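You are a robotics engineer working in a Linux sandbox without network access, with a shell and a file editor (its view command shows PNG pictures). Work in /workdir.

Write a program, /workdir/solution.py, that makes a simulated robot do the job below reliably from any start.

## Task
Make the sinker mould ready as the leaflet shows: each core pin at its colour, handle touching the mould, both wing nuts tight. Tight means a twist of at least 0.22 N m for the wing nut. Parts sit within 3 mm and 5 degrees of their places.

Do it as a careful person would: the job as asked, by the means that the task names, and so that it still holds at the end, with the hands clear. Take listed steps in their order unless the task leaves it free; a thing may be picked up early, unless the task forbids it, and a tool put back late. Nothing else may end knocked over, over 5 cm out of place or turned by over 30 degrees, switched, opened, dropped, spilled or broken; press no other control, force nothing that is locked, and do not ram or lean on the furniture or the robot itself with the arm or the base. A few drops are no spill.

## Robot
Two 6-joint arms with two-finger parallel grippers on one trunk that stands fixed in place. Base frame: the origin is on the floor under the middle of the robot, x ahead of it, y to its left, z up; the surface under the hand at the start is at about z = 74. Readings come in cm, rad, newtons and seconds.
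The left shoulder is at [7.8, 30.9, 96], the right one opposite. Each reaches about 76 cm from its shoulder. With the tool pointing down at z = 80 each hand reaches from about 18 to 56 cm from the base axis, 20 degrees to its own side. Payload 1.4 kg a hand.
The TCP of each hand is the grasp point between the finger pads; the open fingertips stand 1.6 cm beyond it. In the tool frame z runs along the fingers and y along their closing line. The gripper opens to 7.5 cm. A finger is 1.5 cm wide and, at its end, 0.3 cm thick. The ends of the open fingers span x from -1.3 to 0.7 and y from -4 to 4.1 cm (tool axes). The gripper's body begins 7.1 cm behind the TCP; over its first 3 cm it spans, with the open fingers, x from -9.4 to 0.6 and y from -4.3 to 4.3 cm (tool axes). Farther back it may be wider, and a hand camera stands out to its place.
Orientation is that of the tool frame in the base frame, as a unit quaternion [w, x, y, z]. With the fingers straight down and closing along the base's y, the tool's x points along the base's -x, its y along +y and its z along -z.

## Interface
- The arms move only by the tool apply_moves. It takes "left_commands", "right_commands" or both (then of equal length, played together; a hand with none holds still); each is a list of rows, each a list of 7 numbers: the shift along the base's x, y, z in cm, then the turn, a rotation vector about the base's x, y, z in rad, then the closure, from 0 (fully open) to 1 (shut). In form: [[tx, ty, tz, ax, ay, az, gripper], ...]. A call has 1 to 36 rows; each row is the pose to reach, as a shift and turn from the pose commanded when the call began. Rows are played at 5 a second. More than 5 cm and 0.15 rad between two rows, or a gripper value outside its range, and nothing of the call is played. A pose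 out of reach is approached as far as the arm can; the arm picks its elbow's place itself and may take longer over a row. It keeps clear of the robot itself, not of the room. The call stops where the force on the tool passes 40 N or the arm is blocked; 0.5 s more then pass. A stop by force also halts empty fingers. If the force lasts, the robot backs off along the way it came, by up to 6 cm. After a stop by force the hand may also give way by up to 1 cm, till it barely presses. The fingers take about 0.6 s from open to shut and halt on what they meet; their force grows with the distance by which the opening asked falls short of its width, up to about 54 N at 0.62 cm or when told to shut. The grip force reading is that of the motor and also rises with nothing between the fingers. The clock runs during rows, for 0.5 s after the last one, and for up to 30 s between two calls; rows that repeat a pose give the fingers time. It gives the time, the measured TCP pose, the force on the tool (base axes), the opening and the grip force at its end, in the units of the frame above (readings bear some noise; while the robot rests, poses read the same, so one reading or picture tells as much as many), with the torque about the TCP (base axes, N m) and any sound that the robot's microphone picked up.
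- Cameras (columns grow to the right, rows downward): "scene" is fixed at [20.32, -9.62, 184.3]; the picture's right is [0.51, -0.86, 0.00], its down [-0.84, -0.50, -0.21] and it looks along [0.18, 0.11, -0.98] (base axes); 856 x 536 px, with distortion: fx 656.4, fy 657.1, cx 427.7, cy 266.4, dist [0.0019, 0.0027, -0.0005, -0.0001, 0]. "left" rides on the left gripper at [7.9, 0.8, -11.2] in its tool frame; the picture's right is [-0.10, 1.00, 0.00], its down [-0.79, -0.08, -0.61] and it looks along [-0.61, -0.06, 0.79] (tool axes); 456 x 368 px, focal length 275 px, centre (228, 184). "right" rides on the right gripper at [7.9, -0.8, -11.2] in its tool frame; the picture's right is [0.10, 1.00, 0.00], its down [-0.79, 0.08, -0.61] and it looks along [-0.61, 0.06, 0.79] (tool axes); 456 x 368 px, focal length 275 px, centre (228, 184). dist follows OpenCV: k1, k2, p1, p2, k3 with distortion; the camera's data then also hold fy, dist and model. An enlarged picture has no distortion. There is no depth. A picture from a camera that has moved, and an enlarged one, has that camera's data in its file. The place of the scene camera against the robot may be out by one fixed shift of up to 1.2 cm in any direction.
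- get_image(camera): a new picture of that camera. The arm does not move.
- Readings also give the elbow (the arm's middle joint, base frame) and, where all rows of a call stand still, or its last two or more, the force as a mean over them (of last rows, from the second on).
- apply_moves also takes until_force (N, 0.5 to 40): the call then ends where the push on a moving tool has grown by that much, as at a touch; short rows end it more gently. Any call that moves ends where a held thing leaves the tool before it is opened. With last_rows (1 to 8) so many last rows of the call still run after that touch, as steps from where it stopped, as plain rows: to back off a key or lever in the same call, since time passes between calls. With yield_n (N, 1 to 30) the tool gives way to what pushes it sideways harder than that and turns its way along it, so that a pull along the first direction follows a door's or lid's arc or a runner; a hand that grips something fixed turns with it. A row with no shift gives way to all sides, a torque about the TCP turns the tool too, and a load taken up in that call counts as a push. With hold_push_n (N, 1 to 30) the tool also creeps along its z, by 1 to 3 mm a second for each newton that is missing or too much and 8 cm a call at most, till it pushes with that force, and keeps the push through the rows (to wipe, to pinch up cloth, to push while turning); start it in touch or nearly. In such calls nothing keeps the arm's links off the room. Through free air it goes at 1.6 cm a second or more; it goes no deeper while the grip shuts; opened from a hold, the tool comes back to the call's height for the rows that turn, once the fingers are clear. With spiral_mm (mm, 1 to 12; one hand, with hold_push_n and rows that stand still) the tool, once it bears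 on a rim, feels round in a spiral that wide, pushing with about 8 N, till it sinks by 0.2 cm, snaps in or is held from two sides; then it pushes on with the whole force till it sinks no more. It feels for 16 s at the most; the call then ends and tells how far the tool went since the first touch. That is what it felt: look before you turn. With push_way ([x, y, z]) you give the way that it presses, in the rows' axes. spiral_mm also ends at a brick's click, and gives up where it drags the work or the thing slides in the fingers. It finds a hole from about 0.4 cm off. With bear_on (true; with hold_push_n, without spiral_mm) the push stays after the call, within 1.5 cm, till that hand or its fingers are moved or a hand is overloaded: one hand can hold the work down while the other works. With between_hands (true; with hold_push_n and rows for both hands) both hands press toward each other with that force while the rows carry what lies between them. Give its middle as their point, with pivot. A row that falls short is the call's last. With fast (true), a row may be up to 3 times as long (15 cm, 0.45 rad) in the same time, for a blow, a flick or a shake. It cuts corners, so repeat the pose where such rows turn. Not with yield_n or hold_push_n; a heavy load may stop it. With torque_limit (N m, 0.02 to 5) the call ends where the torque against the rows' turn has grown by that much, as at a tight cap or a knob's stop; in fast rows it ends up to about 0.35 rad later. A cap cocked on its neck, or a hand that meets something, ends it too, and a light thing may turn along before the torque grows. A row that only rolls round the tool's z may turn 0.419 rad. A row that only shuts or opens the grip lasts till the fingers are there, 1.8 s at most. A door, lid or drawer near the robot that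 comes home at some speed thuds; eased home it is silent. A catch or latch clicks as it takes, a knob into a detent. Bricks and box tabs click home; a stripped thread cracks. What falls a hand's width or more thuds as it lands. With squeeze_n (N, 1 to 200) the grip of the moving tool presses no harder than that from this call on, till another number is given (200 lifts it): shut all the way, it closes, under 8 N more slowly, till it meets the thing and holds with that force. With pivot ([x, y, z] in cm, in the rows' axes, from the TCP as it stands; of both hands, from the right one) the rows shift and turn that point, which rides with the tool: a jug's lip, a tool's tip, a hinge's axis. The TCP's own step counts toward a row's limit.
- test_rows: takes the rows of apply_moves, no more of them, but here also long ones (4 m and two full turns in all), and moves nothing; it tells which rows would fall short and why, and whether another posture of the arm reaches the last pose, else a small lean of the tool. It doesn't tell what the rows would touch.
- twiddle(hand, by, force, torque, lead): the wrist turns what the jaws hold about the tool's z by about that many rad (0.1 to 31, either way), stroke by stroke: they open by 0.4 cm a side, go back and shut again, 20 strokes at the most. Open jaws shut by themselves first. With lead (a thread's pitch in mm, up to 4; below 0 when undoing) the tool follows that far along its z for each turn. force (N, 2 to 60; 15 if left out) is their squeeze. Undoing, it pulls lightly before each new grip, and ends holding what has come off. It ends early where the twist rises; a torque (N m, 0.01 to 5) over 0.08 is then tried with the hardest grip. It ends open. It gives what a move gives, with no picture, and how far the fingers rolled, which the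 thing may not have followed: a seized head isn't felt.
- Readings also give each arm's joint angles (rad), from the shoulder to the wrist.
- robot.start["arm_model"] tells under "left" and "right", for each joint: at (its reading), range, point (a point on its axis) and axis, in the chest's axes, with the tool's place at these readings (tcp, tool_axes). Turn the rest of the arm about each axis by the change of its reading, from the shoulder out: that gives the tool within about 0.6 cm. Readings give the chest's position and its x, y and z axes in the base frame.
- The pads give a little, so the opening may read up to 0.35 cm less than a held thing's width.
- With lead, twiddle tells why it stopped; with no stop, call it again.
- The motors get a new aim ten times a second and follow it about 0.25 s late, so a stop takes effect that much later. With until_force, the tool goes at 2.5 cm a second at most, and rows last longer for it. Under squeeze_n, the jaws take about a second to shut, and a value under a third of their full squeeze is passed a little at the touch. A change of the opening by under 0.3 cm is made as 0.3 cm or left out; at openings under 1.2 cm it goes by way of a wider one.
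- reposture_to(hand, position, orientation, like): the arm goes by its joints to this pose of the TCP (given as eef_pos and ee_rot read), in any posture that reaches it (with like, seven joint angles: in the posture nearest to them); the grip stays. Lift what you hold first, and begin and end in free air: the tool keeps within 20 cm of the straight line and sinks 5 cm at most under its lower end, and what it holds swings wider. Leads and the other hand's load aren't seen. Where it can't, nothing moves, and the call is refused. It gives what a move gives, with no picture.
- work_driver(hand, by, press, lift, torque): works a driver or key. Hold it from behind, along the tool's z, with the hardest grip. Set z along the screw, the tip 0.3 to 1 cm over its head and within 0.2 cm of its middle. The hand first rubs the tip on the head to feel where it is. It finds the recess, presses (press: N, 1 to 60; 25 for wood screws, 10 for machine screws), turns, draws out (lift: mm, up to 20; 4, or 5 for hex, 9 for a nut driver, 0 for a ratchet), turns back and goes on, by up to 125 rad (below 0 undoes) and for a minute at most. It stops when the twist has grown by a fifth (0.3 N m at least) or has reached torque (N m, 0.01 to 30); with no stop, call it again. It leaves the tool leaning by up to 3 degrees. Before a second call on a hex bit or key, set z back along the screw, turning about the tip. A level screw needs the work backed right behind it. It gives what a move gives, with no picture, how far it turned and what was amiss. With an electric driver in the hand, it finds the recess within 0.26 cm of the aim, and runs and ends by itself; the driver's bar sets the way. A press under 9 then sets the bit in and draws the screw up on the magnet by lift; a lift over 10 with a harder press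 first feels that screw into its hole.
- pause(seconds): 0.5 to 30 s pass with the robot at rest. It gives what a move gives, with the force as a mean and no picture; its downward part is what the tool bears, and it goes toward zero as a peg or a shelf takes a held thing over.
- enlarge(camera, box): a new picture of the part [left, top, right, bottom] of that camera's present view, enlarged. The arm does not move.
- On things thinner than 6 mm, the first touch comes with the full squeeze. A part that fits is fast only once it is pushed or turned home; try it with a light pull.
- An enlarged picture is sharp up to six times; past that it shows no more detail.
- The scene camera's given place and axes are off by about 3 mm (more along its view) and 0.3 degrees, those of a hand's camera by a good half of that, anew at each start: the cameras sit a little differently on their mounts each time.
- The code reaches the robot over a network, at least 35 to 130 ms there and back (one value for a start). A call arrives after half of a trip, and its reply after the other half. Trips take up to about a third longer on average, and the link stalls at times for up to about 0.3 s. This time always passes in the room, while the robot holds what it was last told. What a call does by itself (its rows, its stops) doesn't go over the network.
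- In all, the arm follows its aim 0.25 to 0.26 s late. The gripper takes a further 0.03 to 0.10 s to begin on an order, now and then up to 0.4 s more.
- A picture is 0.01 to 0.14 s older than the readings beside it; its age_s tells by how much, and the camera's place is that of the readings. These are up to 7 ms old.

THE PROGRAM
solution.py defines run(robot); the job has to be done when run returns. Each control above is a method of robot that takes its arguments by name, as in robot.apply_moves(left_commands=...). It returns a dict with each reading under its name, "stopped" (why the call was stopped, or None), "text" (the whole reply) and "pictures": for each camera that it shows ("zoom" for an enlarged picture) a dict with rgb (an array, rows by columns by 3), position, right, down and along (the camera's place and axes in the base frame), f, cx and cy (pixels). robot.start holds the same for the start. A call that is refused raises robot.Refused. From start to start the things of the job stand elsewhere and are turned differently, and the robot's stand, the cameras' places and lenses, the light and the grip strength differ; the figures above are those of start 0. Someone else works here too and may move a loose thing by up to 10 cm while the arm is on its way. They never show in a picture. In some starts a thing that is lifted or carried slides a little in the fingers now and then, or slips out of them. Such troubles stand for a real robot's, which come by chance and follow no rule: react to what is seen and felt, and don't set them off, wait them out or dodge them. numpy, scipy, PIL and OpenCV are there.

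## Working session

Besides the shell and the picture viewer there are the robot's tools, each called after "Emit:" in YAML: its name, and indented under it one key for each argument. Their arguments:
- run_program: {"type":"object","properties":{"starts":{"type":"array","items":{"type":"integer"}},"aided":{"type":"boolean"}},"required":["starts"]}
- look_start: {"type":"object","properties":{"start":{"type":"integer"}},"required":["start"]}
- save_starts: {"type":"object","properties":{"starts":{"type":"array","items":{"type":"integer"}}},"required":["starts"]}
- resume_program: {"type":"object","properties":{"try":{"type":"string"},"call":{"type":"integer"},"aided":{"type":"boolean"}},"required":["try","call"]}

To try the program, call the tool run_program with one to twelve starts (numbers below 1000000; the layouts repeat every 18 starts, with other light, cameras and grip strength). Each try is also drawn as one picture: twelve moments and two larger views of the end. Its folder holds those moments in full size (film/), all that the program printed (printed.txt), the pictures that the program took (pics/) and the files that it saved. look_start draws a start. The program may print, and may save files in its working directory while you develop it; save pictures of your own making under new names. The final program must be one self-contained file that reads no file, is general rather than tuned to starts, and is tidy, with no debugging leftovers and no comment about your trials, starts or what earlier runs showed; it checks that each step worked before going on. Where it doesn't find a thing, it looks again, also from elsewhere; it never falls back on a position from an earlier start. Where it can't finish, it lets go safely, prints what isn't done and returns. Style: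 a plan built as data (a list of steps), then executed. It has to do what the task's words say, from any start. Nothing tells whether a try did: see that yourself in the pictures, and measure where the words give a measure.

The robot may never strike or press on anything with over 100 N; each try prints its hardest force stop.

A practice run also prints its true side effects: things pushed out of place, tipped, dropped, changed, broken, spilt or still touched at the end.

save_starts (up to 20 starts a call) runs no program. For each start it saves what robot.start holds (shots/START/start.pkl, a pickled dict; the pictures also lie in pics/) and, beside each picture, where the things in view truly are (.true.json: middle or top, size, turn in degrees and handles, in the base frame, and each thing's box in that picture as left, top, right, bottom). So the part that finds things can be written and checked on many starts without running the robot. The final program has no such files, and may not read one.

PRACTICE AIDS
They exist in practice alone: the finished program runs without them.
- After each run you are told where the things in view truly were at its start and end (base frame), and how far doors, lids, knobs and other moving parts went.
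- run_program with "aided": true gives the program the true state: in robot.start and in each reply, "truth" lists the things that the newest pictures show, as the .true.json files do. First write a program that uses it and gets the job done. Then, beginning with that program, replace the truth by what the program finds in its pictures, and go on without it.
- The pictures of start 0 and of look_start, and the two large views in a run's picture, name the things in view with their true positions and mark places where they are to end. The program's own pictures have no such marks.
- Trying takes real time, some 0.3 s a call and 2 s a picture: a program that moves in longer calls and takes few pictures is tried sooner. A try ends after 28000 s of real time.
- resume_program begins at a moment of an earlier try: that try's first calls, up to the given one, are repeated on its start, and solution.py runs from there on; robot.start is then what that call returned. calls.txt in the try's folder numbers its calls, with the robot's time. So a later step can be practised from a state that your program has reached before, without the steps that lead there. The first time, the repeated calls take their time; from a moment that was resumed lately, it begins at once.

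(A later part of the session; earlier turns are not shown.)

```bash
cd /workdir/dev; cat p70_parts.py
```

```text
# ---------------------------------------------------------------- loose parts and how to hold them

FLIP = frame(R=rot(EX * math.pi))
SPINS = [frame(R=rot(EZ * a)) for a in np.radians(np.arange(0, 360, 15))]
PAINTS = {'red': vec(1, -1.5, 0.5, 0, 0), 'yellow': BRASS, 'blue': vec(-1, 0, 1, 0, 0)}

# A pinch: the point between the pads and the closing direction in the part's frame, the width there,
# the depths to which the fingertips may pass that point, and a cost.
Pinch = namedtuple('Pinch', 'point closing width depths cost')
# A kind of part. alike are the turns that leave it the same. rests are its poses on a level surface, the one in
# which it is fitted first; it finds its way to them from as far off as sway (degrees). leans are other poses.
Kind = namedtuple('Kind', 'name shape look mass alike rests sway pinches leans', defaults=[[]])


def all_round(point, width, depths):
    return [Pinch(vec(*point), S[:3, 1], width, depths, 0) for S in SPINS]


def resting(shape, tilt, roll=0.0):
    """The shape's pose on a level surface at z = 0, tipped about its x axis and rolled about its z (degrees)."""
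    R = rot(EX * rad(tilt)) @ rot(EZ * rad(roll))
    return frame((0, 0, -(shape.points @ R[2]).min()), R)


def top_pinches():
    pinches = []
    for slant in np.radians([0, 8, -8, 14, -14, 19, -19, 24, -24, 29, -29]):
        c, s = math.cos(slant), abs(math.sin(slant))
        depth = abs(2.8 * s - 0.7 * c) + 0.5 if slant else 0.55
        cost = 0.6 + 3 * abs(abs(slant) - rad(14)) if slant else 0
        pinches += [Pinch(vec(0, 0, 0.7), way * rot(EX * slant)[:, 1], 5.6 * c + 1.4 * s, (depth,), cost) for way in (-1, 1)]
    return pinches


def nut_pinches():
    hub = [Pinch(vec(0, 0, 0.65), way * rot(EZ * rad(a))[:, 1], 1.66, (0.55,), abs(a) / 60) for a in (0, 12, -12, 24, -24) for way in (-1, 1)]
    tips = [Pinch(vec(0, 0, 1.27), way * rot(EZ * rad(a))[:, 0], 4.12, (0.9, 0.65, 0.42), 1.5 + abs(a) / 10) for a in (0, 8, -8) for way in (-1, 1)]
    return hub + tips


SPOOL = SPINS + [FLIP @ spin for spin in SPINS]
KINDS = {
    'dowel': Kind('dowel', DOWEL, BRASS, 0.02, SPOOL, [resting(DOWEL, 0), resting(DOWEL, 90)], 8,
                  all_round((0, 0, 0.85), 1.0, (0.7, 0.42)) + all_round((0, 0, -0.85), 1.0, (0.7, 0.42))),
    'washer': Kind('washer', WASHER, ANY, 0.01, SPOOL, [resting(WASHER, 0)], 20, all_round((0, 0, 0), 2.2, (0.6, 0.42, 0.2))),
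    'nut': Kind('nut', NUT, BRASS, 0.02, SPINS[::12], [resting(NUT, *a) for a in ((0, 0), (90, 0), (90, 20), (90, -20), (128, 0))], 24,
                nut_pinches(), [resting(NUT, tilt, roll) for tilt in (22, 45, 68, 110, 150, 180) for roll in range(0, 180, 30)]),
    'top': Kind('top', TOP, GREY, 0.54, SPINS[:1], [resting(TOP, 0)], 0, top_pinches()),
    **{colour + ' pin': Kind('pin', shape, PAINTS[colour], 0.01, SPINS, [resting(shape, 93)], 4, all_round((0, 0, -1.35), 1.44, (0.65, 0.45)))
       for colour, shape in PINS.items()}}

# The spans of close-ups. That of the washer is wide enough for the two edges of its chamfer to merge.
CLOSE_UPS = {name: 10 if name == 'washer' else 2 * kind.shape.radius + 2.5 for name, kind in KINDS.items()}
STOCK = {name: 1 if name == 'top' else 2 for name in KINDS}


class Part:
    """A loose thing. Its pose is kept against a fixture's, so that it follows corrections of that."""

    def __init__(self, name, anchor, T, spread):
        self.name, self.kind, self.shape, self.home = name, KINDS[name], KINDS[name].shape, False
        self.put(anchor, T, spread)

    def put(self, anchor, T, spread):
        self.anchor, self.local, self.spread = anchor, inv(anchor.T) @ T, spread

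    @property
    def T(self):
        return self.anchor.T @ self.local

    def middle(self):
        return apply(self.T, self.shape.solids[0].middle)


Sighting = namedtuple('Sighting', 'T spread quality count')


def sight(view, others, shape, T, spread, reach=0.0):
    """Fits a part in a view, looking for it up to reach cm to the side."""
    start = None
    if reach:
        pixels = reach * view.f / norm(T[:3, 3] - view.camera[:3, 3])
        start = slide(view, shape, T, pixels, others, max(1.0, pixels / 16))[0]
    fitted = fit([view], shape, T, spread, others, (10, 6, 4, 3, 3), start, 0.4 if shape.radius < 10 else 0.05)
    return Sighting(fitted.T, np.linalg.inv(np.linalg.inv(spread) + fitted.information), fitted.quality, fitted.count)


def righting(kind, rest, T):
    """The least turn that tips a part from its pose T into a pose of rest."""
    ups = np.array([T[:3, :3] @ alike[:3, :3] @ rest[2, :3] for alike in kind.alike])
    return rotvec(turn_between(ups[ups[:, 2].argmax()], EZ))


def standing(shape, R, spot):
    """The shape, turned so, with its lowest point at the height of a spot and its middle over it."""
    return frame(spot - np.r_[R[:2, :3] @ shape.solids[0].middle, (shape.points @ R[2, :3]).min()], R)


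def at_rest(kind, rest, T, spot):
    """The pose in which a part comes to rest at a spot from its pose T."""
    return standing(kind.shape, rot(righting(kind, rest, T)) @ T[:3, :3], spot)


def likely_poses(kind, at):
    """Poses in which a part may lie with its middle over a point of a level surface."""
    return [standing(kind.shape, spin @ rest, at) for rest in kind.rests + kind.leans
            for spin in SPINS[:1 if abs(rest[2, 2]) > 0.99 and kind.alike is SPOOL else None]]


def tool_for(point, closing, lean, depth):
    """The tool frame that holds a point between the pads, leaning about the closing direction.

    The lowest corner of the fingertips passes the point by depth."""
    down = unit(closing * closing[2] - EZ)
    z = rot(-closing * lean) @ down
    s, c = abs(math.sin(lean)), math.cos(lean)
    x = max(0.0, FINGER_FRONT - depth / (s + c)) * min(1.0, abs(lean) / rad(20))
    in_tool = vec(math.copysign(x, lean), 0, FINGER[0, 0] - (depth - (FINGER_FRONT - x) * s) / c)
    R = np.array([np.cross(closing, z), closing, z]).T
    return frame(point - R @ in_tool, R)


def way_out(T):
    """The steepest way up that leads along the fingers' faces."""
    return unit(EZ - T[:3, 1] * T[2, 1])


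def shifted(T, by):
    return frame(T[:3, 3] + by, T)


def strain(arm, T):
    """How awkward a tool frame is for the arm; infinite where it can't take it."""
    q = inverse(arm.hand, T)[0]
    if q[2] < rad(-62):
        return math.inf
    q = q - arm.error()
    if (q < LOWEST + 0.05).any() or (q > HIGHEST - 0.02).any() or q[2] < rad(-55):
        return math.inf
    return (max(0, -32 - deg(q[2])) / 15) ** 2 + (tilt_of(T @ FLIP) / rad(35)) ** 2 + (q[5] / rad(110)) ** 4 + (q[4] / rad(50)) ** 2


def clearance(T, width, things, floor=TABLE):
    """The least distance of the hand from the table and from (shape, frame) pairs."""
    skin = gripper_skin(round(width, 1))
    P = apply(T, skin[:, :3])
    least = P[:, 2] - floor
    low = P[:, 2] < TABLE + 9
    for shape, at in things:
        if norm(at[:3, 3] - T[:3, 3]) < shape.radius + 16:
            least[low] = np.minimum(least[low], shape.distances(at, P[low]))
    return float((least - skin[:, 3]).min())


def crowding(T, width, things, spare):
    """The cost of the hand's nearness to things, and the opening to use: the widest that has as much room."""
    options = []
    for extra in spare:
        opening = min(width + extra, JAWS)
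        room = clearance(T, opening, things)
        options.append((math.inf if room < -0.04 else 3 * max(0.0, 0.4 - room) + 0.4 * (spare[0] - extra), opening))
        if room > 0.4:
            break
    return min(options)


Move = namedtuple('Move', 'cost arm pick width opening goal release')
HOVER = 3.5


def placings(arm, held, goals, width, things):
    """The best of the (frame, cost) goals for a part held so (its frame in the tool's): cost, goal, opening to let go."""
    ranked = []
    for i, (goal, cost) in enumerate(goals):
        T = goal @ inv(held)
        cost += strain(arm, T) if T[2, 2] < -0.55 else math.inf
        if cost < math.inf and strain(arm, shifted(T, 0.6 * HOVER * EZ)) < math.inf:
            ranked.append((cost, i, T))
    best = (math.inf, None, None)
    for cost, i, T in sorted(ranked, key=lambda r: r[:2]):
        if cost >= best[0]:
            break
        crowd, opening = crowding(T, width, things, (1.4, 0.8))
        middle = goals[i][0][:3, 3]
        sightline = middle + np.outer(np.arange(2, 6, 0.4), unit(apply(T, arm.eye()[:3, 3]) - middle))
        crowd += 2 * max(0.0, 0.6 - min(shape.distances(at, sightline).min() for shape, at in things))
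        if cost + crowd < best[0]:
            best = (cost + crowd, goals[i][0], opening)
    return best


def best_move(arms, kind, pose, goals, things, bound=math.inf):
    """The cheapest way for one of the arms to take a part from its pose to a goal.

    goals gives the (frame, cost) pairs for a way of holding the part."""
    picks = []
    for pinch in kind.pinches:
        closing = pose[:3, :3] @ pinch.closing
        if abs(closing[2]) > 0.65:
            continue
        for lean in np.radians([-42, -35, -25, -12, 0, 8, 16, 24, 30, 36, 42, 46]):
            for rank, depth in enumerate(pinch.depths):
                T = tool_for(apply(pose, pinch.point), closing, lean, depth)
                for arm in arms:
                    cost = strain(arm, T) + pinch.cost + 0.5 * rank
                    if cost < bound and T[2, 2] < -0.6:
                        picks.append((cost, len(picks), arm, T, pinch))
    best, known = None, {}
    for cost, _, arm, T, pinch in sorted(picks, key=lambda p: p[:2]):
        if cost >= bound:
            break
        held = inv(T) @ pose
        key = (arm.hand, pinch.width, *np.round(held[:3, :3] if kind.name == 'top' else held[:3, 2], 2).ravel(), *np.round(held[:3, 3], 1))
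        if key not in known:
            known[key] = placings(arm, held, goals(held), pinch.width, things), held
        cost += known[key][0][0]
        if cost >= bound or strain(arm, shifted(T, HOVER * way_out(T))) == math.inf:
            continue
        if clearance(T, pinch.width + 0.2, [(kind.shape, pose)], 0) < -0.02:
            continue
        crowd, opening = crowding(T, pinch.width, things, (2.4, 1.7, 1.1))
        if cost + crowd < bound:
            (_, goal, release), like = known[key]
            bound = cost + crowd
            best = Move(bound, arm, T, pinch.width, opening, goal @ inv(like) @ held, release)
    return best


def set_downs(kind, rest, spot, seat, held):
    """The (frame, cost) goals from which a part that is held so comes to a rest at a spot, the liker its seat the better."""
    tip, goals = righting(kind, rest, DOWN @ held[:3, :3]), []
    for sway in {min(norm(tip), rad(kind.sway) * share) for share in (0, 0.5, 1)}:
        R = rot(tip - unit(tip) * sway) @ DOWN @ held[:3, :3]
        for spin in SPINS:
            pose = standing(kind.shape, spin[:3, :3] @ R, spot)
            axis = 0 if kind.name == 'top' else 2
            askew = 1 - pose[:3, axis] @ seat[:3, axis] if kind.name in ('top', 'pin') else 0
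            goals.append((pose, 4 * askew + 1.2 * (sway / rad(kind.sway + 1)) ** 2))
    return goals


Route = namedtuple('Route', 'cost move stop')
STOP = 4.0


def best_route(arms, kind, pose, seats, spots, things, stops, bound=math.inf):
    """The cheapest way to one of the seats with up to so many stops on the table: its cost and first move, and
    the pose in which the part lies after that if it is a stop."""
    move = best_move(arms, kind, pose, lambda held: [(seat, 0) for seat in seats], things, bound)
    best = move and Route(move.cost, move, None)
    for spot in spots if 0 < stops <= len(kind.rests) else []:
        bound, rest = best.cost if best else bound, kind.rests[stops - 1]
        move = best_move(arms, kind, pose, functools.partial(set_downs, kind, rest, spot, seats[0]), things, bound - STOP - 1)
        if move:
            stop = at_rest(kind, rest, move.goal, spot)
            onward = best_route(arms, kind, stop, seats, spots, things, stops - 1, bound - STOP - move.cost)
            best = Route(move.cost + STOP + onward.cost, move, stop) if onward else best
    return best
```

```bash
cd /workdir/dev; cat p80_work.py
```

```text
# ---------------------------------------------------------------- looking at the bench

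SURVEY = ((44, 20, 99, -15, 15), (44, 40, 99, 10, 15), (36, 42, 98, 15, 3), (37, 16, 98, -25, 3))
LOOK_AGAIN = ((50, 30, 97, 0, 22), (44, 8, 95, -35, 20), (38, 50, 97, 35, 10), (28, 28, 95, 0, 0), (28, 8, 93, -45, 0))
PARK = (27, 48, 97, 30, 5)
TRAVEL = 87.0
LEAFLET = Shape([box((-24, 24), (19, 60), (-BLOCK, 30))])


class OutOfSight(Trouble):
    """No camera can be brought to look at a place."""


class Bench:
    """The arms, and what is known of the things before them."""

    def __init__(self, robot):
        self.robot, self.belief = robot, Belief()
        self.arms = {hand: Arm(robot, self.belief, hand) for hand in SIDE}
        self.mould = Fixture(self.belief, 'mould', MOULD, TABLE + BLOCK)
        self.pin_board = Fixture(self.belief, 'pin board', PIN_BOARD, TABLE)
        self.clamp_board = Fixture(self.belief, 'clamp board', CLAMP_BOARD, TABLE)
        self.fixtures = (self.mould, self.pin_board, self.clamp_board)
        self.parts, self.active, self.holding, self.held = [], None, None, None

    def things(self, but=None):
        """(shape, frame) of all that is known, bar one thing and what is in the hand."""
        known = [f for f in self.fixtures if f.found] + [p for p in self.parts if p is not self.holding]
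        return [(thing.shape, thing.T) for thing in known if thing is not but]

    def obstacles(self, but=None):
        return self.things(but) + [(LEAFLET, self.mould.T)] * self.mould.found

    def in_view(self, arm, but=None):
        """All that may hide a thing from the arm's camera."""
        carried_along = [(self.holding.shape, arm.tool() @ self.held)] if self.holding not in (None, but) else []
        return [arm.gripper()] + carried_along + self.things(but)

    def first_solid(self, points, but=None):
        """The first of the points that lies in the table or in one of the large things."""
        inside = [shape.distances(T, points) <= 0 for shape, T in self.things(but) if shape.radius > 10]
        return points[np.any(inside + [points[:, 2] <= TABLE], axis=0).argmax()]

    def floor_under(self, point, but=None):
        """The height of the surface under a point."""
        column = np.outer(np.arange(TABLE + 4.625, TABLE - 0.1, -0.05), EZ) + point * (1, 1, 0)
        return float(np.median([self.first_solid(column + 0.6 * S[:3, 0], but)[2] for S in SPINS[::5]])) + 0.025

    def nearest_fixture(self, point):
        return min((f for f in self.fixtures if f.found), key=lambda f: norm(f.T[:3, 3] - point))

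    # Getting about.

    def raised(self, arm, T):
        """T at travelling height, drawn in toward the shoulder as far as it has to be."""
        T = shifted(T, max(0.0, TRAVEL - T[2, 3]) * EZ)
        inward = unit((shoulder(arm.hand) - T[:3, 3]) * (1, 1, 0))
        for d in (0, 0.7, 1.5, 2.5, 4):
            if strain(arm, shifted(T, d * inward)) < math.inf:
                return shifted(T, d * inward)
        return T

    def park(self, arm):
        arm.swing_to(self.raised(arm, arm.tool()), posed(arm.hand, *PARK))
        if self.active is arm:
            self.active = None

    def travel(self, arm, T):
        """Brings the arm to T over everything, once the other arm is out of the way."""
        if self.active not in (None, arm):
            self.park(self.active)
        self.active = arm
        start = arm.tool()
        way = gap(T, start)
        near = norm(way[:2]) < 1.5 and norm(way[3:]) < 0.2
        via = [self.raised(arm, end) for end in (start, T) if end[2, 3] < TRAVEL - 0.5 and not near]
        arm.swing_to(*via, T)

    def vantage(self, arm, point, distance, bearing=0.0):
        """A tool frame from which the camera has a clear view of a point, turned by about bearing degrees."""
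        to = point - shoulder(arm.hand)
        options = []
        for turn, lean, far in itertools.product((0, 20, -20), (0, 10, 20, 30, 40), (0, 3, 7, 12)):
            R = rot(EZ * (math.atan2(to[1], to[0]) + rad(bearing + turn))) @ rot(-EY * rad(lean)) @ DOWN
            T = frame(point - R @ (arm.eye()[:3, 3] + (distance + far) * vec(-0.35, 0, 0.94)), R)
            if T[2, 3] > TABLE + 9.5:
                options.append((strain(arm, T) + far / 4 + abs(turn) / 20, len(options), T))
        for cost, _, T in sorted(options, key=lambda option: option[:2]):
            if cost < math.inf and clearance(T, arm.width, self.obstacles()) > 1:
                return cost, T
        return math.inf, None

    def go_and_see(self, point, distance, bearing=0.0, arm=None):
        """Takes a picture of a point with the arm that does it best, and returns that arm."""
        options = [(*self.vantage(a, point, distance, bearing), a) for a in ([arm] if arm else self.arms.values())]
        cost, T, arm = min(options, key=lambda option: option[0] + (option[2] is not self.active))
        if cost == math.inf:
            raise OutOfSight('no view of %s' % np.round(point))
        self.travel(arm, T)
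        self.look(arm)
        return arm

    # Fixtures.

    def look(self, arm, close=None):
        """Takes a picture, and corrects the belief by the fixtures in it. Tells which of them it saw.

        close is a point and a size for an enlarged picture as well."""
        views = [arm.picture()] + ([arm.zoom(*close)] if close else [])
        arm.views, seen = views, []
        for fixture in sorted(self.fixtures, key=lambda f: norm(f.T[:3, 3] - arm.tool()[:3, 3])):
            if fixture.found and (not seen or arm.tool()[2, 3] > TRAVEL):
                fitted = fixture.measure(arm, views, self.in_view(arm, fixture))
                if fitted:
                    fixture.accept(arm, fitted)
                    seen.append(fixture)
        return seen

    def overview(self, arm):
        """The arm's last picture, with a mask of what the hand hides."""
        view = arm.wide.moved(arm.camera())
        return view, cv2.dilate(silhouette(view, *arm.gripper()), np.ones((7, 7)))

    def survey(self, arm, poses):
        """Overviews from above."""
        pictures = []
        for pose in poses:
            self.travel(arm, posed(arm.hand, *pose))
            self.look(arm)
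            arm.check_mount(arm.wide)
            pictures.append(self.overview(arm))
        return pictures

    def sweeps(self, near):
        """Sets of overviews, taken as they are asked for: first round a point, then of the whole bench."""
        with contextlib.suppress(OutOfSight):
            yield [self.overview(self.go_and_see(near, 32, bearing)) for bearing in (30, -30)]
        for poses in (SURVEY, LOOK_AGAIN):
            for arm in sorted(self.arms.values(), key=lambda a: -SIDE[a.hand] * near[1]):
                yield self.survey(arm, poses)

    def locate(self, fixture, arm, pictures):
        """Finds a fixture in the pictures and makes sure of it from nearer by."""
        taken = [f.T for f in self.fixtures if f.found and f is not fixture]
        guesses = [sketch_search(view, hidden, SKETCHES[fixture.name], fixture.z, taken) for view, hidden in pictures]
        for _, guess in sorted(guesses, key=lambda g: -g[0])[:3]:
            fixture.found = False
            T = self.vantage(arm, guess[:3, 3], 36)[1]
            if T is None:
                continue
            self.travel(arm, T)
            view = arm.picture()
            guess = sketch_search(*self.overview(arm), SKETCHES[fixture.name], fixture.z, taken)[1]
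            fits = []
            for turn in (0, 4, -4, 8, -8):
                fixture.forget(guess @ flat(0, 0, 0, rad(turn)))
                fits.append(fixture.measure(arm, [view], self.in_view(arm, fixture)))
            fitted = max(filter(None, fits), key=lambda f: f.quality * math.sqrt(f.count), default=None)
            if fitted and fitted.count > 90:
                fixture.forget(fitted.T)
                fixture.accept(arm, fitted)
                return True
        return False

    def find(self, arm, *fixtures):
        """Searches for fixtures with this arm, and with the other and from other sides if need be."""
        for poses in (SURVEY, LOOK_AGAIN):
            for seeker in sorted(self.arms.values(), key=lambda a: a is not arm):
                pictures = self.survey(seeker, poses)
                for fixture in fixtures:
                    if not fixture.found and self.locate(fixture, seeker, pictures):
                        self.calibrate(seeker, fixture)
                if all(fixture.found for fixture in fixtures):
                    return
        raise Trouble('the %s could not be found' % next(f.name for f in fixtures if not f.found))

    def calibrate(self, arm, fixture):
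        """Looks at a fixture from several sides."""
        for x, distance, bearing in ((0, 30, 40), (6, 19, 0), (0, 26, -40), (-6, 19, 10)):
            with contextlib.suppress(OutOfSight):
                self.go_and_see(apply(fixture.T, (x, 0, 0)), distance, bearing, arm)

    def check_fixtures(self):
        """Searches anew for the fixtures that do not show where they were."""
        for fixture in self.fixtures:
            looks = (self.go_and_see(fixture.T[:3, 3], 32, bearing) for bearing in (0, 30, -30))
            if not fixture.found or not any(fixture.measure(arm, arm.views, self.in_view(arm, fixture)) for arm in looks):
                fixture.found = False
                self.find(self.active, fixture)

    # Loose parts.

    def add_part(self, name, T, spread):
        self.parts.append(Part(name, self.nearest_fixture(T[:3, 3]), T, spread))
        return self.parts[-1]

    def settled(self, part, seen):
        """The sighting, put right by the surface that the part rests on if it lies in a pose of rest."""
        T, floor = seen.T, self.floor_under(apply(seen.T, part.shape.solids[0].middle), part)
        for rest in part.kind.rests:
            tip = righting(part.kind, rest, T)
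            miss = vec(floor + rest[2, 3] - T[2, 3], tip[0], tip[1])
            S = seen.spread[2:5, 2:5] + np.diag([0.12, rad(2), rad(2)]) ** 2
            if miss @ np.linalg.solve(S, miss) < 12:
                gain = seen.spread[:, 2:5] @ np.linalg.inv(S)
                return seen._replace(T=nudge(T, gain @ miss), spread=seen.spread - gain @ seen.spread[2:5])
        return seen

    def close_up(self, arm, part):
        view = arm.zoom(part.middle(), CLOSE_UPS[part.name]) if part.shape.radius < 10 else arm.wide.moved(arm.camera())
        return view, self.in_view(arm, part)

    def observe(self, arm, part, reach=0.7):
        """Corrects a part's pose from where the arm last looked. Tells whether the part is there."""
        view, others = self.close_up(arm, part)
        seen = sight(view, others, part.shape, part.T, part.spread + part.anchor.doubt(arm, part.middle()), reach)
        if seen.quality < 0.55 or seen.count < 20:
            return False
        part.put(part.anchor, *self.settled(part, seen)[:2])
        return True

    def leads(self, pictures, name, near):
        """Points of surfaces over which a part of this name may show, bar known things; the most promising first."""
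        found, look = [], KINDS[name].look
        for view, hidden in pictures:
            alike = [(part.shape, part.T) for part in self.parts if part.kind.look is look]
            for shape, T in alike + [(MOULD, self.mould.T), (LEAFLET, self.mould.T)] * (name == 'top'):
                hidden = hidden | cv2.dilate(silhouette(view, shape, T), np.ones((9, 9)))
            if name == 'top':
                score, T = sketch_search(view, hidden, SKETCHES['top'], TABLE, swing=90)
                marks = [(score, view.project(T[:3, 3] + TOP_THICK * EZ))]
            else:
                marks = rings(view, hidden) if name == 'washer' else spots(view, hidden, look)
            for strength, pixel in marks:
                ray = view.on_level(pixel, TABLE + 0.8) - view.camera[:3, 3]
                point = self.first_solid(view.camera[:3, 3] - 0.8 * EZ + np.outer(np.linspace(0.5, 1.01, 120), ray))
                x, y, _ = apply(inv(self.mould.T), point)
                printed = LEAFLET.distances(self.mould.T, point[None] + EZ)[0] < 0
                label = look.any() and abs(x) < 10 and abs(y + 6.8) < 2.2
                if not printed and not label and 20 < point[0] < 82 and abs(point[1]) < 72:
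                    found.append((strength / (1 + norm((point - near)[:2]) / 30), point))
        points = [part.middle() for part in self.parts if part.kind.look is look]
        known = len(points)
        for _, point in sorted(found, key=lambda f: -f[0]):
            if all(norm((point - other)[:2]) > (2 if i < known else 3) for i, other in enumerate(points)):
                points.append(point)
        return points[known:]

    def recognise(self, point, names):
        """Looks at a point from two sides, and gives the part of one of these names that lies there, or None."""
        arm, views, guesses = None, [], []
        for bearing in (28, -28):
            arm = self.go_and_see(point, 18, bearing, arm)
            size = max(CLOSE_UPS[name] for name in names) + 2
            views.append((arm.zoom(point + 0.8 * EZ, size), self.in_view(arm)))
            ranked = [(score, name, T) for name in names
                      for score, T in match(views[-1][0], KINDS[name].shape, KINDS[name].look, likely_poses(KINDS[name], point), 2.2)]
            guesses += [(name, T, len(views) - 1) for _, name, T in sorted(ranked, key=lambda r: -r[0])[:10]]
            if not guesses:
                return None
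            point = apply(guesses[0][1], KINDS[guesses[0][0]].shape.solids[0].middle)
            point[2] = self.floor_under(point)
        best, found = 0.0, None
        for name, T, first in guesses:
            shape, seen, fits = KINDS[name].shape, Sighting(T, spread_of((1.0, 1.0, 0.5), 15), 0, 0), []
            for turn, reach in enumerate((0.2, 1.3, 1.0, 1.0)):
                seen = sight(*views[(first + turn) % 2], shape, seen.T, seen.spread + spread_of(0.15, 0.5), reach)
                fits.append(seen)
            score = fits[2].quality * fits[3].quality
            if score > 0.3 and score * (fits[2].count + fits[3].count) ** 0.5 > best:
                best, found = score * (fits[2].count + fits[3].count) ** 0.5, (name, seen)
        if found is None:
            return None
        part = self.add_part(found[0], found[1].T, found[1].spread)
        part.put(part.anchor, *self.settled(part, found[1])[:2])
        return part

    def loose(self, name):
        return [part for part in self.parts if part.name == name and not part.home]

    def hunt(self, name, count, near):
        """Searches the bench, beginning near a point, till so many loose parts of this name are known."""
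        if len(self.loose(name)) >= count:
            return
        look = KINDS[name].look
        names = [other for other in KINDS if KINDS[other].look is look and sum(p.name == other for p in self.parts) < STOCK[other]]
        for pictures in self.sweeps(near):
            for point in self.leads(pictures, name, near)[:4]:
                if all(norm((point - p.middle())[:2]) > 2 for p in self.parts if p.kind.look is look):
                    with contextlib.suppress(OutOfSight):
                        self.recognise(point, names)
                if len(self.loose(name)) >= count:
                    return
        raise Trouble('a %s could not be found' % name)

    def expect(self, arm, name, T, spread):
        """The part, if it shows where it is kept."""
        part = self.add_part(name, T, spread)
        if not self.observe(arm, part):
            self.parts.remove(part)

    def stock_pins(self):
        board = self.pin_board
        for slots in (SLOTS[:3], SLOTS[3:]):
            arm = self.go_and_see(board.T[:3, :3] @ vec(slots[1][0, 3], -2, 2) + board.T[:3, 3], 24, arm=self.arms['left'])
            for slot in slots:
                handle = apply(board.T @ slot, np.outer(np.linspace(-2.5, -0.6, 9), EZ))
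                colour = paint_at(arm.wide.moved(arm.camera()), handle)
                if colour:
                    self.expect(arm, colour + ' pin', board.T @ slot, spread_of((0.1, 0.3, 0.1), 2, board.T))
        arm = self.go_and_see(apply(board.T, (0, 6, 2)), 22, arm=self.arms['left'])
        for at in HOLDERS:
            self.expect(arm, 'dowel', board.T @ frame(at + 1.4 * EZ), spread_of((0.08, 0.08, 0.03), 2))

    def stock_clamps(self):
        board = self.clamp_board
        arm = self.go_and_see(apply(board.T, (-3, 1, 2)), 30, arm=self.arms['right'])
        self.expect(arm, 'top', board.T @ TOP_REST, spread_of((0.4, 0.4, 0.1), (0.5, 0.5, 2)))
        for at in WASHER_PEGS:
            self.expect(arm, 'washer', board.T @ frame(at), spread_of(0.1, 1))

    def read_labels(self):
        """The colour of each groove's label."""
        for bearing in (0, 25, -25):
            arm = self.go_and_see(apply(self.mould.T, (0, -5, -2)), 26, bearing)
            face = np.array([(x, y, 0) for x in np.linspace(-1.1, 1.1, 9) for y in (-0.55, -0.3, 0, 0.3)])
            colours = [paint_at(arm.wide.moved(arm.camera()), apply(self.mould.T, label_place(i) + face)) for i in range(6)]
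            if all(colours):
                return colours
        raise Trouble('the labels could not be read')

    def take_stock(self):
        """Finds the fixtures and the parts, and gives the labels' colours."""
        left, right = self.arms['left'], self.arms['right']
        self.parts = []
        for arm in (left, right):
            arm.resync()
            self.park(arm)
        self.find(right, self.mould, self.clamp_board)
        colours = self.read_labels()
        self.stock_clamps()
        self.find(left, self.pin_board)
        self.calibrate(left, self.mould)
        self.stock_pins()
        for name, kind in KINDS.items():
            with contextlib.suppress(Trouble):  # What is missing now is sought again when its step comes.
                self.hunt(name, STOCK[name], (self.pin_board if kind.name in ('dowel', 'pin') else self.clamp_board).T[:3, 3])
        return colours
```

```bash
cd /workdir/dev; cat p90_hands.py p92_nuts.py
```

```text
# ---------------------------------------------------------------- picking up and putting down

SLIP = spread_of((0.3, 0.03, 0.3), (1.5, 9, 3))


class Hands(Bench):
    """Moves parts about."""

    def __init__(self, robot):
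        super().__init__(robot)
        self.span, self.wobble, self.last_seen = 0.0, None, vec(45, 0, TABLE)

    def free_spots(self, part):
        """Up to three places on the table with room for the part and the fingers: in the middle and to each side."""
        grid = np.array([(x, y, TABLE) for x in range(28, 44, 2) for y in range(-36, 37, 3)], float)
        room = min(part.shape.radius + 3.5, 9)
        for shape, T in self.obstacles(part):
            grid = grid[shape.distances(T, grid + 0.5 * EZ, room) >= room]
        return [min(grid, key=lambda spot: norm(spot[:2] - (32, y))) for y in (0, 18, -18) if len(grid)]

    def plan_route(self, name, seats):
        """The loose part of this name that is easiest to bring to one of the seats, and its route."""
        arms, best = list(self.arms.values()), (None, None)
        for stops in (0, 1, 2):
            for part in self.loose(name) if best[1] is None or (stops == 1 and best[1].cost > STOP + 2) else []:
                bound = best[1].cost if best[1] else math.inf
                route = best_route(arms, part.kind, part.T, seats, self.free_spots(part), self.obstacles(part), stops, bound)
                best = (part, route) if route else best
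        if best[1] is None:
            raise Trouble('neither arm can bring the %s to its place' % name)
        return best

    def fetch(self, name, seats):
        """Takes up a part of this name so that it can be brought to one of the seats, and gives that move.

        On the way the part may be put on the table, to be stood up or left to the other arm."""
        for _ in range(4):
            self.hunt(name, 1, self.last_seen)
            part, route = self.plan_route(name, seats)
            self.pick(part, route.move)
            if route.stop is None:
                return route.move
            self.set_down(route.move.arm, route.move.goal, route.move.release, route.stop)
        raise Trouble('the %s does not lie as it should' % name)

    def lose(self, part):
        self.parts.remove(part)
        self.last_seen = part.middle()

    def grasp(self, part, move):
        """Shuts the fingers on the part as the move says."""
        arm, held = move.arm, inv(move.pick) @ part.T
        out = way_out(move.pick)
        clear = (apply(part.T, part.shape.points) @ out).max() - (apply(move.pick, arm.gripper()[0].points) @ out).min() + 0.4
        arm.closure = 1 - move.opening / JAWS
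        self.travel(arm, shifted(move.pick, max(HOVER, clear + 1) * out))
        for height in (clear, 0.25, 0):
            self.look(arm)
            if not self.observe(arm, part, 0.9 if height == clear else 0.3):
                self.lose(part)
                raise Trouble('the %s is not where it was' % part.name)
            target = part.T @ inv(held)
            if clearance(target, move.opening, self.obstacles(part)) < -0.25:
                raise Trouble('there is no room for the fingers at the %s' % part.name)
            if height:
                arm.line_to(shifted(target, height * out), 0.8)
            if height != 0.25:
                arm.settle(shifted(target, height * out), (0, 0, 1), 0.1, 0.3 if height else 0.1, 2.5)
        arm.grip(0)
        if not -0.45 < arm.width - move.width < 0.25:
            width = arm.width
            self.let_go(arm, move.opening)
            part.spread = part.spread + spread_of(0.3, 10)
            raise Trouble('the fingers closed to %.1f cm on the %s' % (width, part.name))
        self.holding, self.held, self.span = part, self.gripped(inv(arm.tool()) @ part.T, held), move.width
        self.wobble = spread_of((0.08, 0.03, 0.08), (1, 3, 2))

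    def pick(self, part, move):
        arm = move.arm
        self.grasp(part, move)
        arm.payload = part.kind.mass
        arm.line_to(shifted(arm.tool(), HOVER * EZ), 0.7, free=False)
        self.look(arm)
        self.check_hold(arm)

    @staticmethod
    def gripped(before, planned):
        """Where the closing fingers bring a part: it keeps its place along their faces."""
        miss = gap(before, planned)
        return nudge(planned, miss * (1, 0, 1, 0, 1, 0))

    def check_hold(self, arm):
        """Measures how the part sits in the hand."""
        part, tool = self.holding, arm.tool()
        part.put(part.anchor, tool @ self.held, part.spread)
        if arm.width < 0.4 * self.span:
            raise Trouble('the %s has left the fingers' % part.name)
        view, others = self.close_up(arm, part)[0].moved(arm.eye()), [(shape, inv(tool) @ T) for shape, T in self.in_view(arm, part)]
        firm = sight(view, others, part.shape, self.held, self.wobble + spread_of(0.01, 0.2))
        slid = sight(view, others, part.shape, self.held, self.wobble + SLIP, 0.8)
        seen = slid if slid.quality > firm.quality + 0.08 else firm
        if seen.quality < 0.4:
            raise Trouble('the %s has shifted in the fingers' % part.name)
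        sightline = unit(apply(self.held, part.shape.solids[0].middle) - arm.eye()[:3, 3])
        if seen is firm and part.shape.radius < 3:  # The size of a small part tells its distance worse than the grasp did.
            seen = seen._replace(T=shifted(seen.T, sightline * (sightline @ gap(self.held, seen.T)[:3])))
        self.held, self.wobble = seen.T, seen.spread

    def let_go(self, arm, opening):
        """Opens the fingers and draws them off."""
        if self.holding:
            T = arm.tool() @ self.held
            self.holding.put(self.nearest_fixture(T[:3, 3]), T, spread_of(0.25, 6))
        self.holding, arm.payload = None, 0.0
        arm.aim_here()
        arm.grip(opening)
        arm.line_to(shifted(arm.tool(), HOVER * way_out(arm.tool())), 0.8, free=False)
        arm.resync()

    def set_down(self, arm, goal, opening, stop):
        """Puts the part on the table at a goal frame, and sees whether it comes to lie at the stop."""
        part = self.holding
        self.travel(arm, shifted(goal @ inv(self.held), 2 * EZ))
        self.look(arm)
        self.check_hold(arm)
        target = shifted(goal @ inv(self.held), 0.2 * EZ)
        arm.line_to(shifted(target, 0.2 * EZ), 0.5)
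        arm.settle(target, self.held[:3, 3], 0.4, 0.15, 2)
        arm.feel(1.5)
        stop = shifted(stop, ((arm.tool() @ self.held)[:3, 3] - goal[:3, 3]) * (1, 1, 0))
        self.let_go(arm, opening + 0.8)
        part.put(part.anchor, stop, spread_of((0.5, 0.5, 0.1), (3, 3, 12)))
        self.look(arm)
        if not self.observe(arm, part, 1.2):
            self.lose(part)
            self.recognise(stop[:3, 3] * (1, 1, 0) + TABLE * EZ, [part.name])

    def put_aside(self, arm):
        """Gets rid of the part in the hand, on a free piece of the table."""
        part, kind = self.holding, self.holding.kind
        for rest in kind.rests:
            for spot in sorted(self.free_spots(part), key=lambda spot: norm(spot - shoulder(arm.hand))):
                goals = set_downs(kind, rest, spot, arm.tool() @ self.held, self.held)
                _, goal, opening = placings(arm, self.held, goals, self.span, self.obstacles())
                if goal is not None:
                    return self.set_down(arm, goal, opening, at_rest(kind, rest, goal, spot))
        goal = standing(part.shape, DOWN @ self.held[:3, :3], self.free_spots(part)[0])
        self.set_down(arm, goal, self.span + 1.4, goal)

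    def recover(self):
        """Brings the hand clear and empty after trouble."""
        arm = self.active
        for patience in (2, 1, 0) if arm else ():
            with contextlib.suppress(Trouble):
                if self.holding and arm.width < 0.4 * self.span:
                    self.holding.put(self.holding.anchor, arm.tool() @ self.held, self.holding.spread)
                    self.lose(self.holding)
                    self.holding, arm.payload = None, 0.0
                if not self.holding or not patience:
                    return self.let_go(arm, max(arm.width + 1.4 * (arm.closure == 1), (1 - arm.closure) * JAWS))
                arm.line_to(shifted(arm.tool(), HOVER * EZ), 0.5, free=False)
                arm.resync()
                return self.put_aside(arm)

    # Work at the mould. Frames and points are in the mould's frame here.

    def placed(self, arm):
        """The held part's frame."""
        return inv(self.mould.T) @ arm.tool() @ self.held

    def watch(self, arm, point):
        """Measures the mould round one of its points, and the part in the hand."""
        self.look(arm, (apply(self.mould.T, point), 9))
        self.check_hold(arm)

    def align(self, arm, goal, point, height, across, turn):
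        """Brings the part so high over its goal that lowering the shoulder will land it there.

        point is the point at which that counts most; across (cm) and turn (degrees) are the tolerances."""
        pulses = 0
        for _ in range(5):
            self.watch(arm, point)
            tip = apply(self.held @ inv(goal), point)
            way = arm.descent(tip)
            target = shifted(self.mould.T @ goal @ inv(self.held), way * height / way[2])
            miss = gap(target, arm.tool())
            if norm(miss[:3]) > 1.1 or miss[2] > 0.5 * height or pulses == 8:
                arm.line_to(shifted(target, 0.4 * EZ), 0.6, free=miss[2] < 0)
            pulses = arm.settle(target, tip, across, 0.16, turn, way)
            if norm(miss[:3]) < 0.4 and not pulses:
                return

    def touched(self, arm, point, sunk):
        """The part has come down on a surface that it seems to be so far under: it must be nearer to the camera."""
        sightline = unit(apply(inv(arm.tool()) @ self.mould.T, point) - arm.eye()[:3, 3])
        rise = -(arm.tool()[:3, :3] @ sightline)[2]
        self.held = shifted(self.held, sightline * float(np.clip(-sunk * rise / (rise ** 2 + 0.01), -0.5, 0.5)))

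    def engage(self, arm, entry, point, depth, approach):
        """Lowers the part from its entry pose into a hole or over a stud, by depth or more."""
        for attempt in range(10):
            aside = 0.07 * (attempt > 2) * vec(math.cos(2.4 * attempt), math.sin(2.4 * attempt), 0)
            self.align(arm, shifted(entry, aside), point + aside, *approach)
            arm.feel(2)
            for _ in range(4):
                before = self.placed(arm)[2, 3]
                if before > entry[2, 3] - depth:
                    arm.feel(2, 2.5)
                if before - self.placed(arm)[2, 3] < 0.1:
                    break
            self.watch(arm, point)
            sunk = entry[2, 3] - self.placed(arm)[2, 3]
            if sunk > depth - 0.15:
                return
            self.touched(arm, point, sunk)
        raise Trouble('the %s would not go on' % self.holding.name)

    def sink(self, arm, goal):
        """Lowers a part that is on its studs, till it is at its goal or goes no farther."""
        for _ in range(8):
            left = self.placed(arm)[2, 3] - goal[2, 3]
            if left < 0.15:
                return
            arm.line_to(self.mould.T @ shifted(goal, max(0.0, left - 0.7) * EZ) @ inv(self.held), 0.2, free=False)
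            if self.placed(arm)[2, 3] - goal[2, 3] > left - 0.15:
                arm.feel(3, 2)
                if self.placed(arm)[2, 3] - goal[2, 3] > left - 0.15:
                    return

    def press(self, point, force):
        """Presses down on a point with the shut fingertips."""
        at = apply(self.mould.T, point)
        options = [(arm, tool_for(at, spin[:3, 1], rad(lean), 0)) for arm in self.arms.values() for spin in SPINS for lean in range(0, 47, 9)]
        cost, arm, T = min(((strain(arm, T) + (arm is not self.active) + abs(inverse(arm.hand, T)[0][5]), arm, T) for arm, T in options
                            if clearance(shifted(T, 0.6 * EZ), 0, self.obstacles()) > 0.3), key=lambda option: option[0])
        if cost == math.inf:
            raise Trouble('neither arm can press there')
        arm.closure = 1.0
        self.travel(arm, shifted(T, 2.5 * EZ))
        self.look(arm)
        arm.line_to(shifted(T, apply(self.mould.T, point) - at + 0.5 * EZ), 0.5)
        arm.feel(force / 3)
        arm.feel(force)
        arm.aim_here()
        arm.line_to(shifted(arm.tool(), HOVER * EZ), 0.8, free=False)
        arm.resync()
        return arm
# ---------------------------------------------------------------- screwing the wing nuts

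NOTCH, PITCH = rad(6), 0.125
TWIST = 0.45


def hub_grip(at, heading, lean):
    """The tool frame that holds an upright nut by its hub."""
    return tool_for(at + 0.7 * EZ, rot(EZ * heading)[:, 1], lean, 0.42)


class Wrench:
    """The strokes that an arm can make round a stud. A heading is counted in notches."""

    def __init__(self, arm, at, things):
        self.arm, self.sweeps = arm, {}
        for lean in np.radians([0, 8, 15, 22, 28, 34, 40, 46]):
            grips = [hub_grip(at, k * NOTCH, lean) for k in range(60)]
            free = [strain(arm, T) < math.inf and clearance(T, 2.0, things) > 0.05 for T in grips]
            self.sweeps[lean] = [next(n for n in range(61) if n == 60 or not free[k - n]) - 1 for k in range(60)]

    def strokes(self, wings):
        """(notches to turn, heading against the wings, lean) of the strokes that can begin with the wings at a heading."""
        return [(sweeps[(wings + off) % 60], off, lean) for lean, sweeps in self.sweeps.items()
                for off in (*range(-3, 4), *range(27, 34))]

    def best(self, wings, enough=32):
        """The stroke that goes far enough with the least lean and the squarest grip."""
        return max(self.strokes(wings), key=lambda s: min(s[0], enough) - 4 * abs(s[2] - rad(15)) - 0.3 * abs(wrap(s[1], 30)))

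    def worth(self):
        """The mean number of notches to a stroke, or 0 where the wings can get out of reach."""
        turns = [self.best(wings)[0] for wings in range(30)]
        return float(np.mean(turns)) * (min(turns) > 0)


class Fitter(Hands):
    """Screws nuts down."""

    def read_nut(self, arm, nut):
        """Measures the height and the heading of a nut on its stud. Tells whether it is there."""
        view, others = self.close_up(arm, nut)
        spread = spread_of((0.02, 0.02, 0.12), (0.7, 0.7, 8)) + self.mould.doubt(arm, nut.middle())
        seen = sight(view, others, NUT, nut.T, spread, 0.3)
        if seen.quality < 0.8:
            tries = [sight(view, others, NUT, nut.T @ spin, spread + spread_of((0, 0, 0.25), 0), 0.4) for spin in SPINS[:12]]
            seen = max(tries, key=lambda s: s.quality * s.count)
        if seen.quality < 0.55:
            return False
        nut.put(self.mould, flat(*nut.T[:2, 3], (seen.T[2, 3] + nut.T[2, 3]) / 2, yaw_of(seen.T)), seen.spread)
        return True

    def take_hub(self, wrench, nut, enough):
        """Grips the nut's hub, and gives the angle through which it can be turned from there."""
        arm, lift = wrench.arm, 0.0
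        for _ in range(6):
            wings = round(yaw_of(nut.T) / NOTCH)
            notches, off, lean = wrench.best(wings, enough)
            arm.closure = 1 - 4.4 / JAWS
            self.travel(arm, shifted(hub_grip(nut.T[:3, 3], (wings + off) * NOTCH, lean), 2.2 * EZ))
            self.look(arm, (nut.middle(), 9))
            if not self.read_nut(arm, nut):
                raise Trouble('the nut is not on its stud')
            if abs(wrap(yaw_of(nut.T) - (wings + off) * NOTCH, math.pi)) > 3.9 * NOTCH:
                continue
            target = hub_grip(nut.T[:3, 3] + lift * EZ, (wings + off) * NOTCH, lean)
            arm.line_to(shifted(target, 0.1 * EZ), 0.6)
            arm.settle(target, (0, 0, 1), 0.16, 0.14, 3)
            arm.grip(0)
            if 1.3 < arm.width < 1.85:
                return notches * NOTCH
            lift += 0.15 if arm.width > 1.5 else -0.15
            self.let_go(arm, 4.4)
        raise Trouble('the nut could not be gripped')

    def turn_nut(self, arm, nut, angle, pace):
        """Turns the gripped nut on by an angle. Tells whether the twist rose to its limit before that."""
        start, axis, n = arm.tool(), frame(nut.T[:3, 3]), int(angle / pace) + 1
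        turns = [flat(0, 0, -PITCH * a / (2 * math.pi), -a) for a in np.linspace(0, angle, n + 1)[1:]]
        try:
            arm.follow([arm.joints_for(axis @ turn @ inv(axis) @ start) for turn in turns], free=False, torque_limit=TWIST)
            limited = False
        except Stopped as stop:
            if 'torque' not in str(stop):
                raise
            limited = True
        done = max(0.0, angle + wrap(yaw_of(start @ inv(arm.tool())) - angle) - limited * rad(25))
        nut.put(self.mould, nut.T @ flat(0, 0, -PITCH * done / (2 * math.pi), -done), nut.spread)
        return limited

    def screw_down(self, nut, seat):
        """Turns a nut that is on its stud, stroke by stroke, till it is on its seat and twice stands up to the full twist."""
        wrench = max((Wrench(arm, seat[:3, 3], self.obstacles(nut)) for arm in self.arms.values()), key=Wrench.worth)
        if not wrench.worth():
            raise Trouble('neither arm can reach round the nut')
        arm, limited, total = wrench.arm, 0, 0.0
        while total < 2 * math.pi * 1.5 / PITCH:
            angle = self.take_hub(wrench, nut, 12 if limited else 32)
            height, wings = nut.T[2, 3] - seat[2, 3], yaw_of(nut.T)
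            limited = limited + 1 if self.turn_nut(arm, nut, angle, 0.12 if height > 0.1 else 0.07) else 0
            self.let_go(arm, 4.4)
            total += max(angle, 1.0)
            if limited > 1:
                self.look(arm, (nut.middle(), 9))
                if self.read_nut(arm, nut) and abs(wrap(wings - yaw_of(nut.T), math.pi)) < rad(12):
                    if height > 0.25:
                        raise Trouble('the nut is stuck above its seat')
                    return
        raise Trouble('the nut does not get tight')
```

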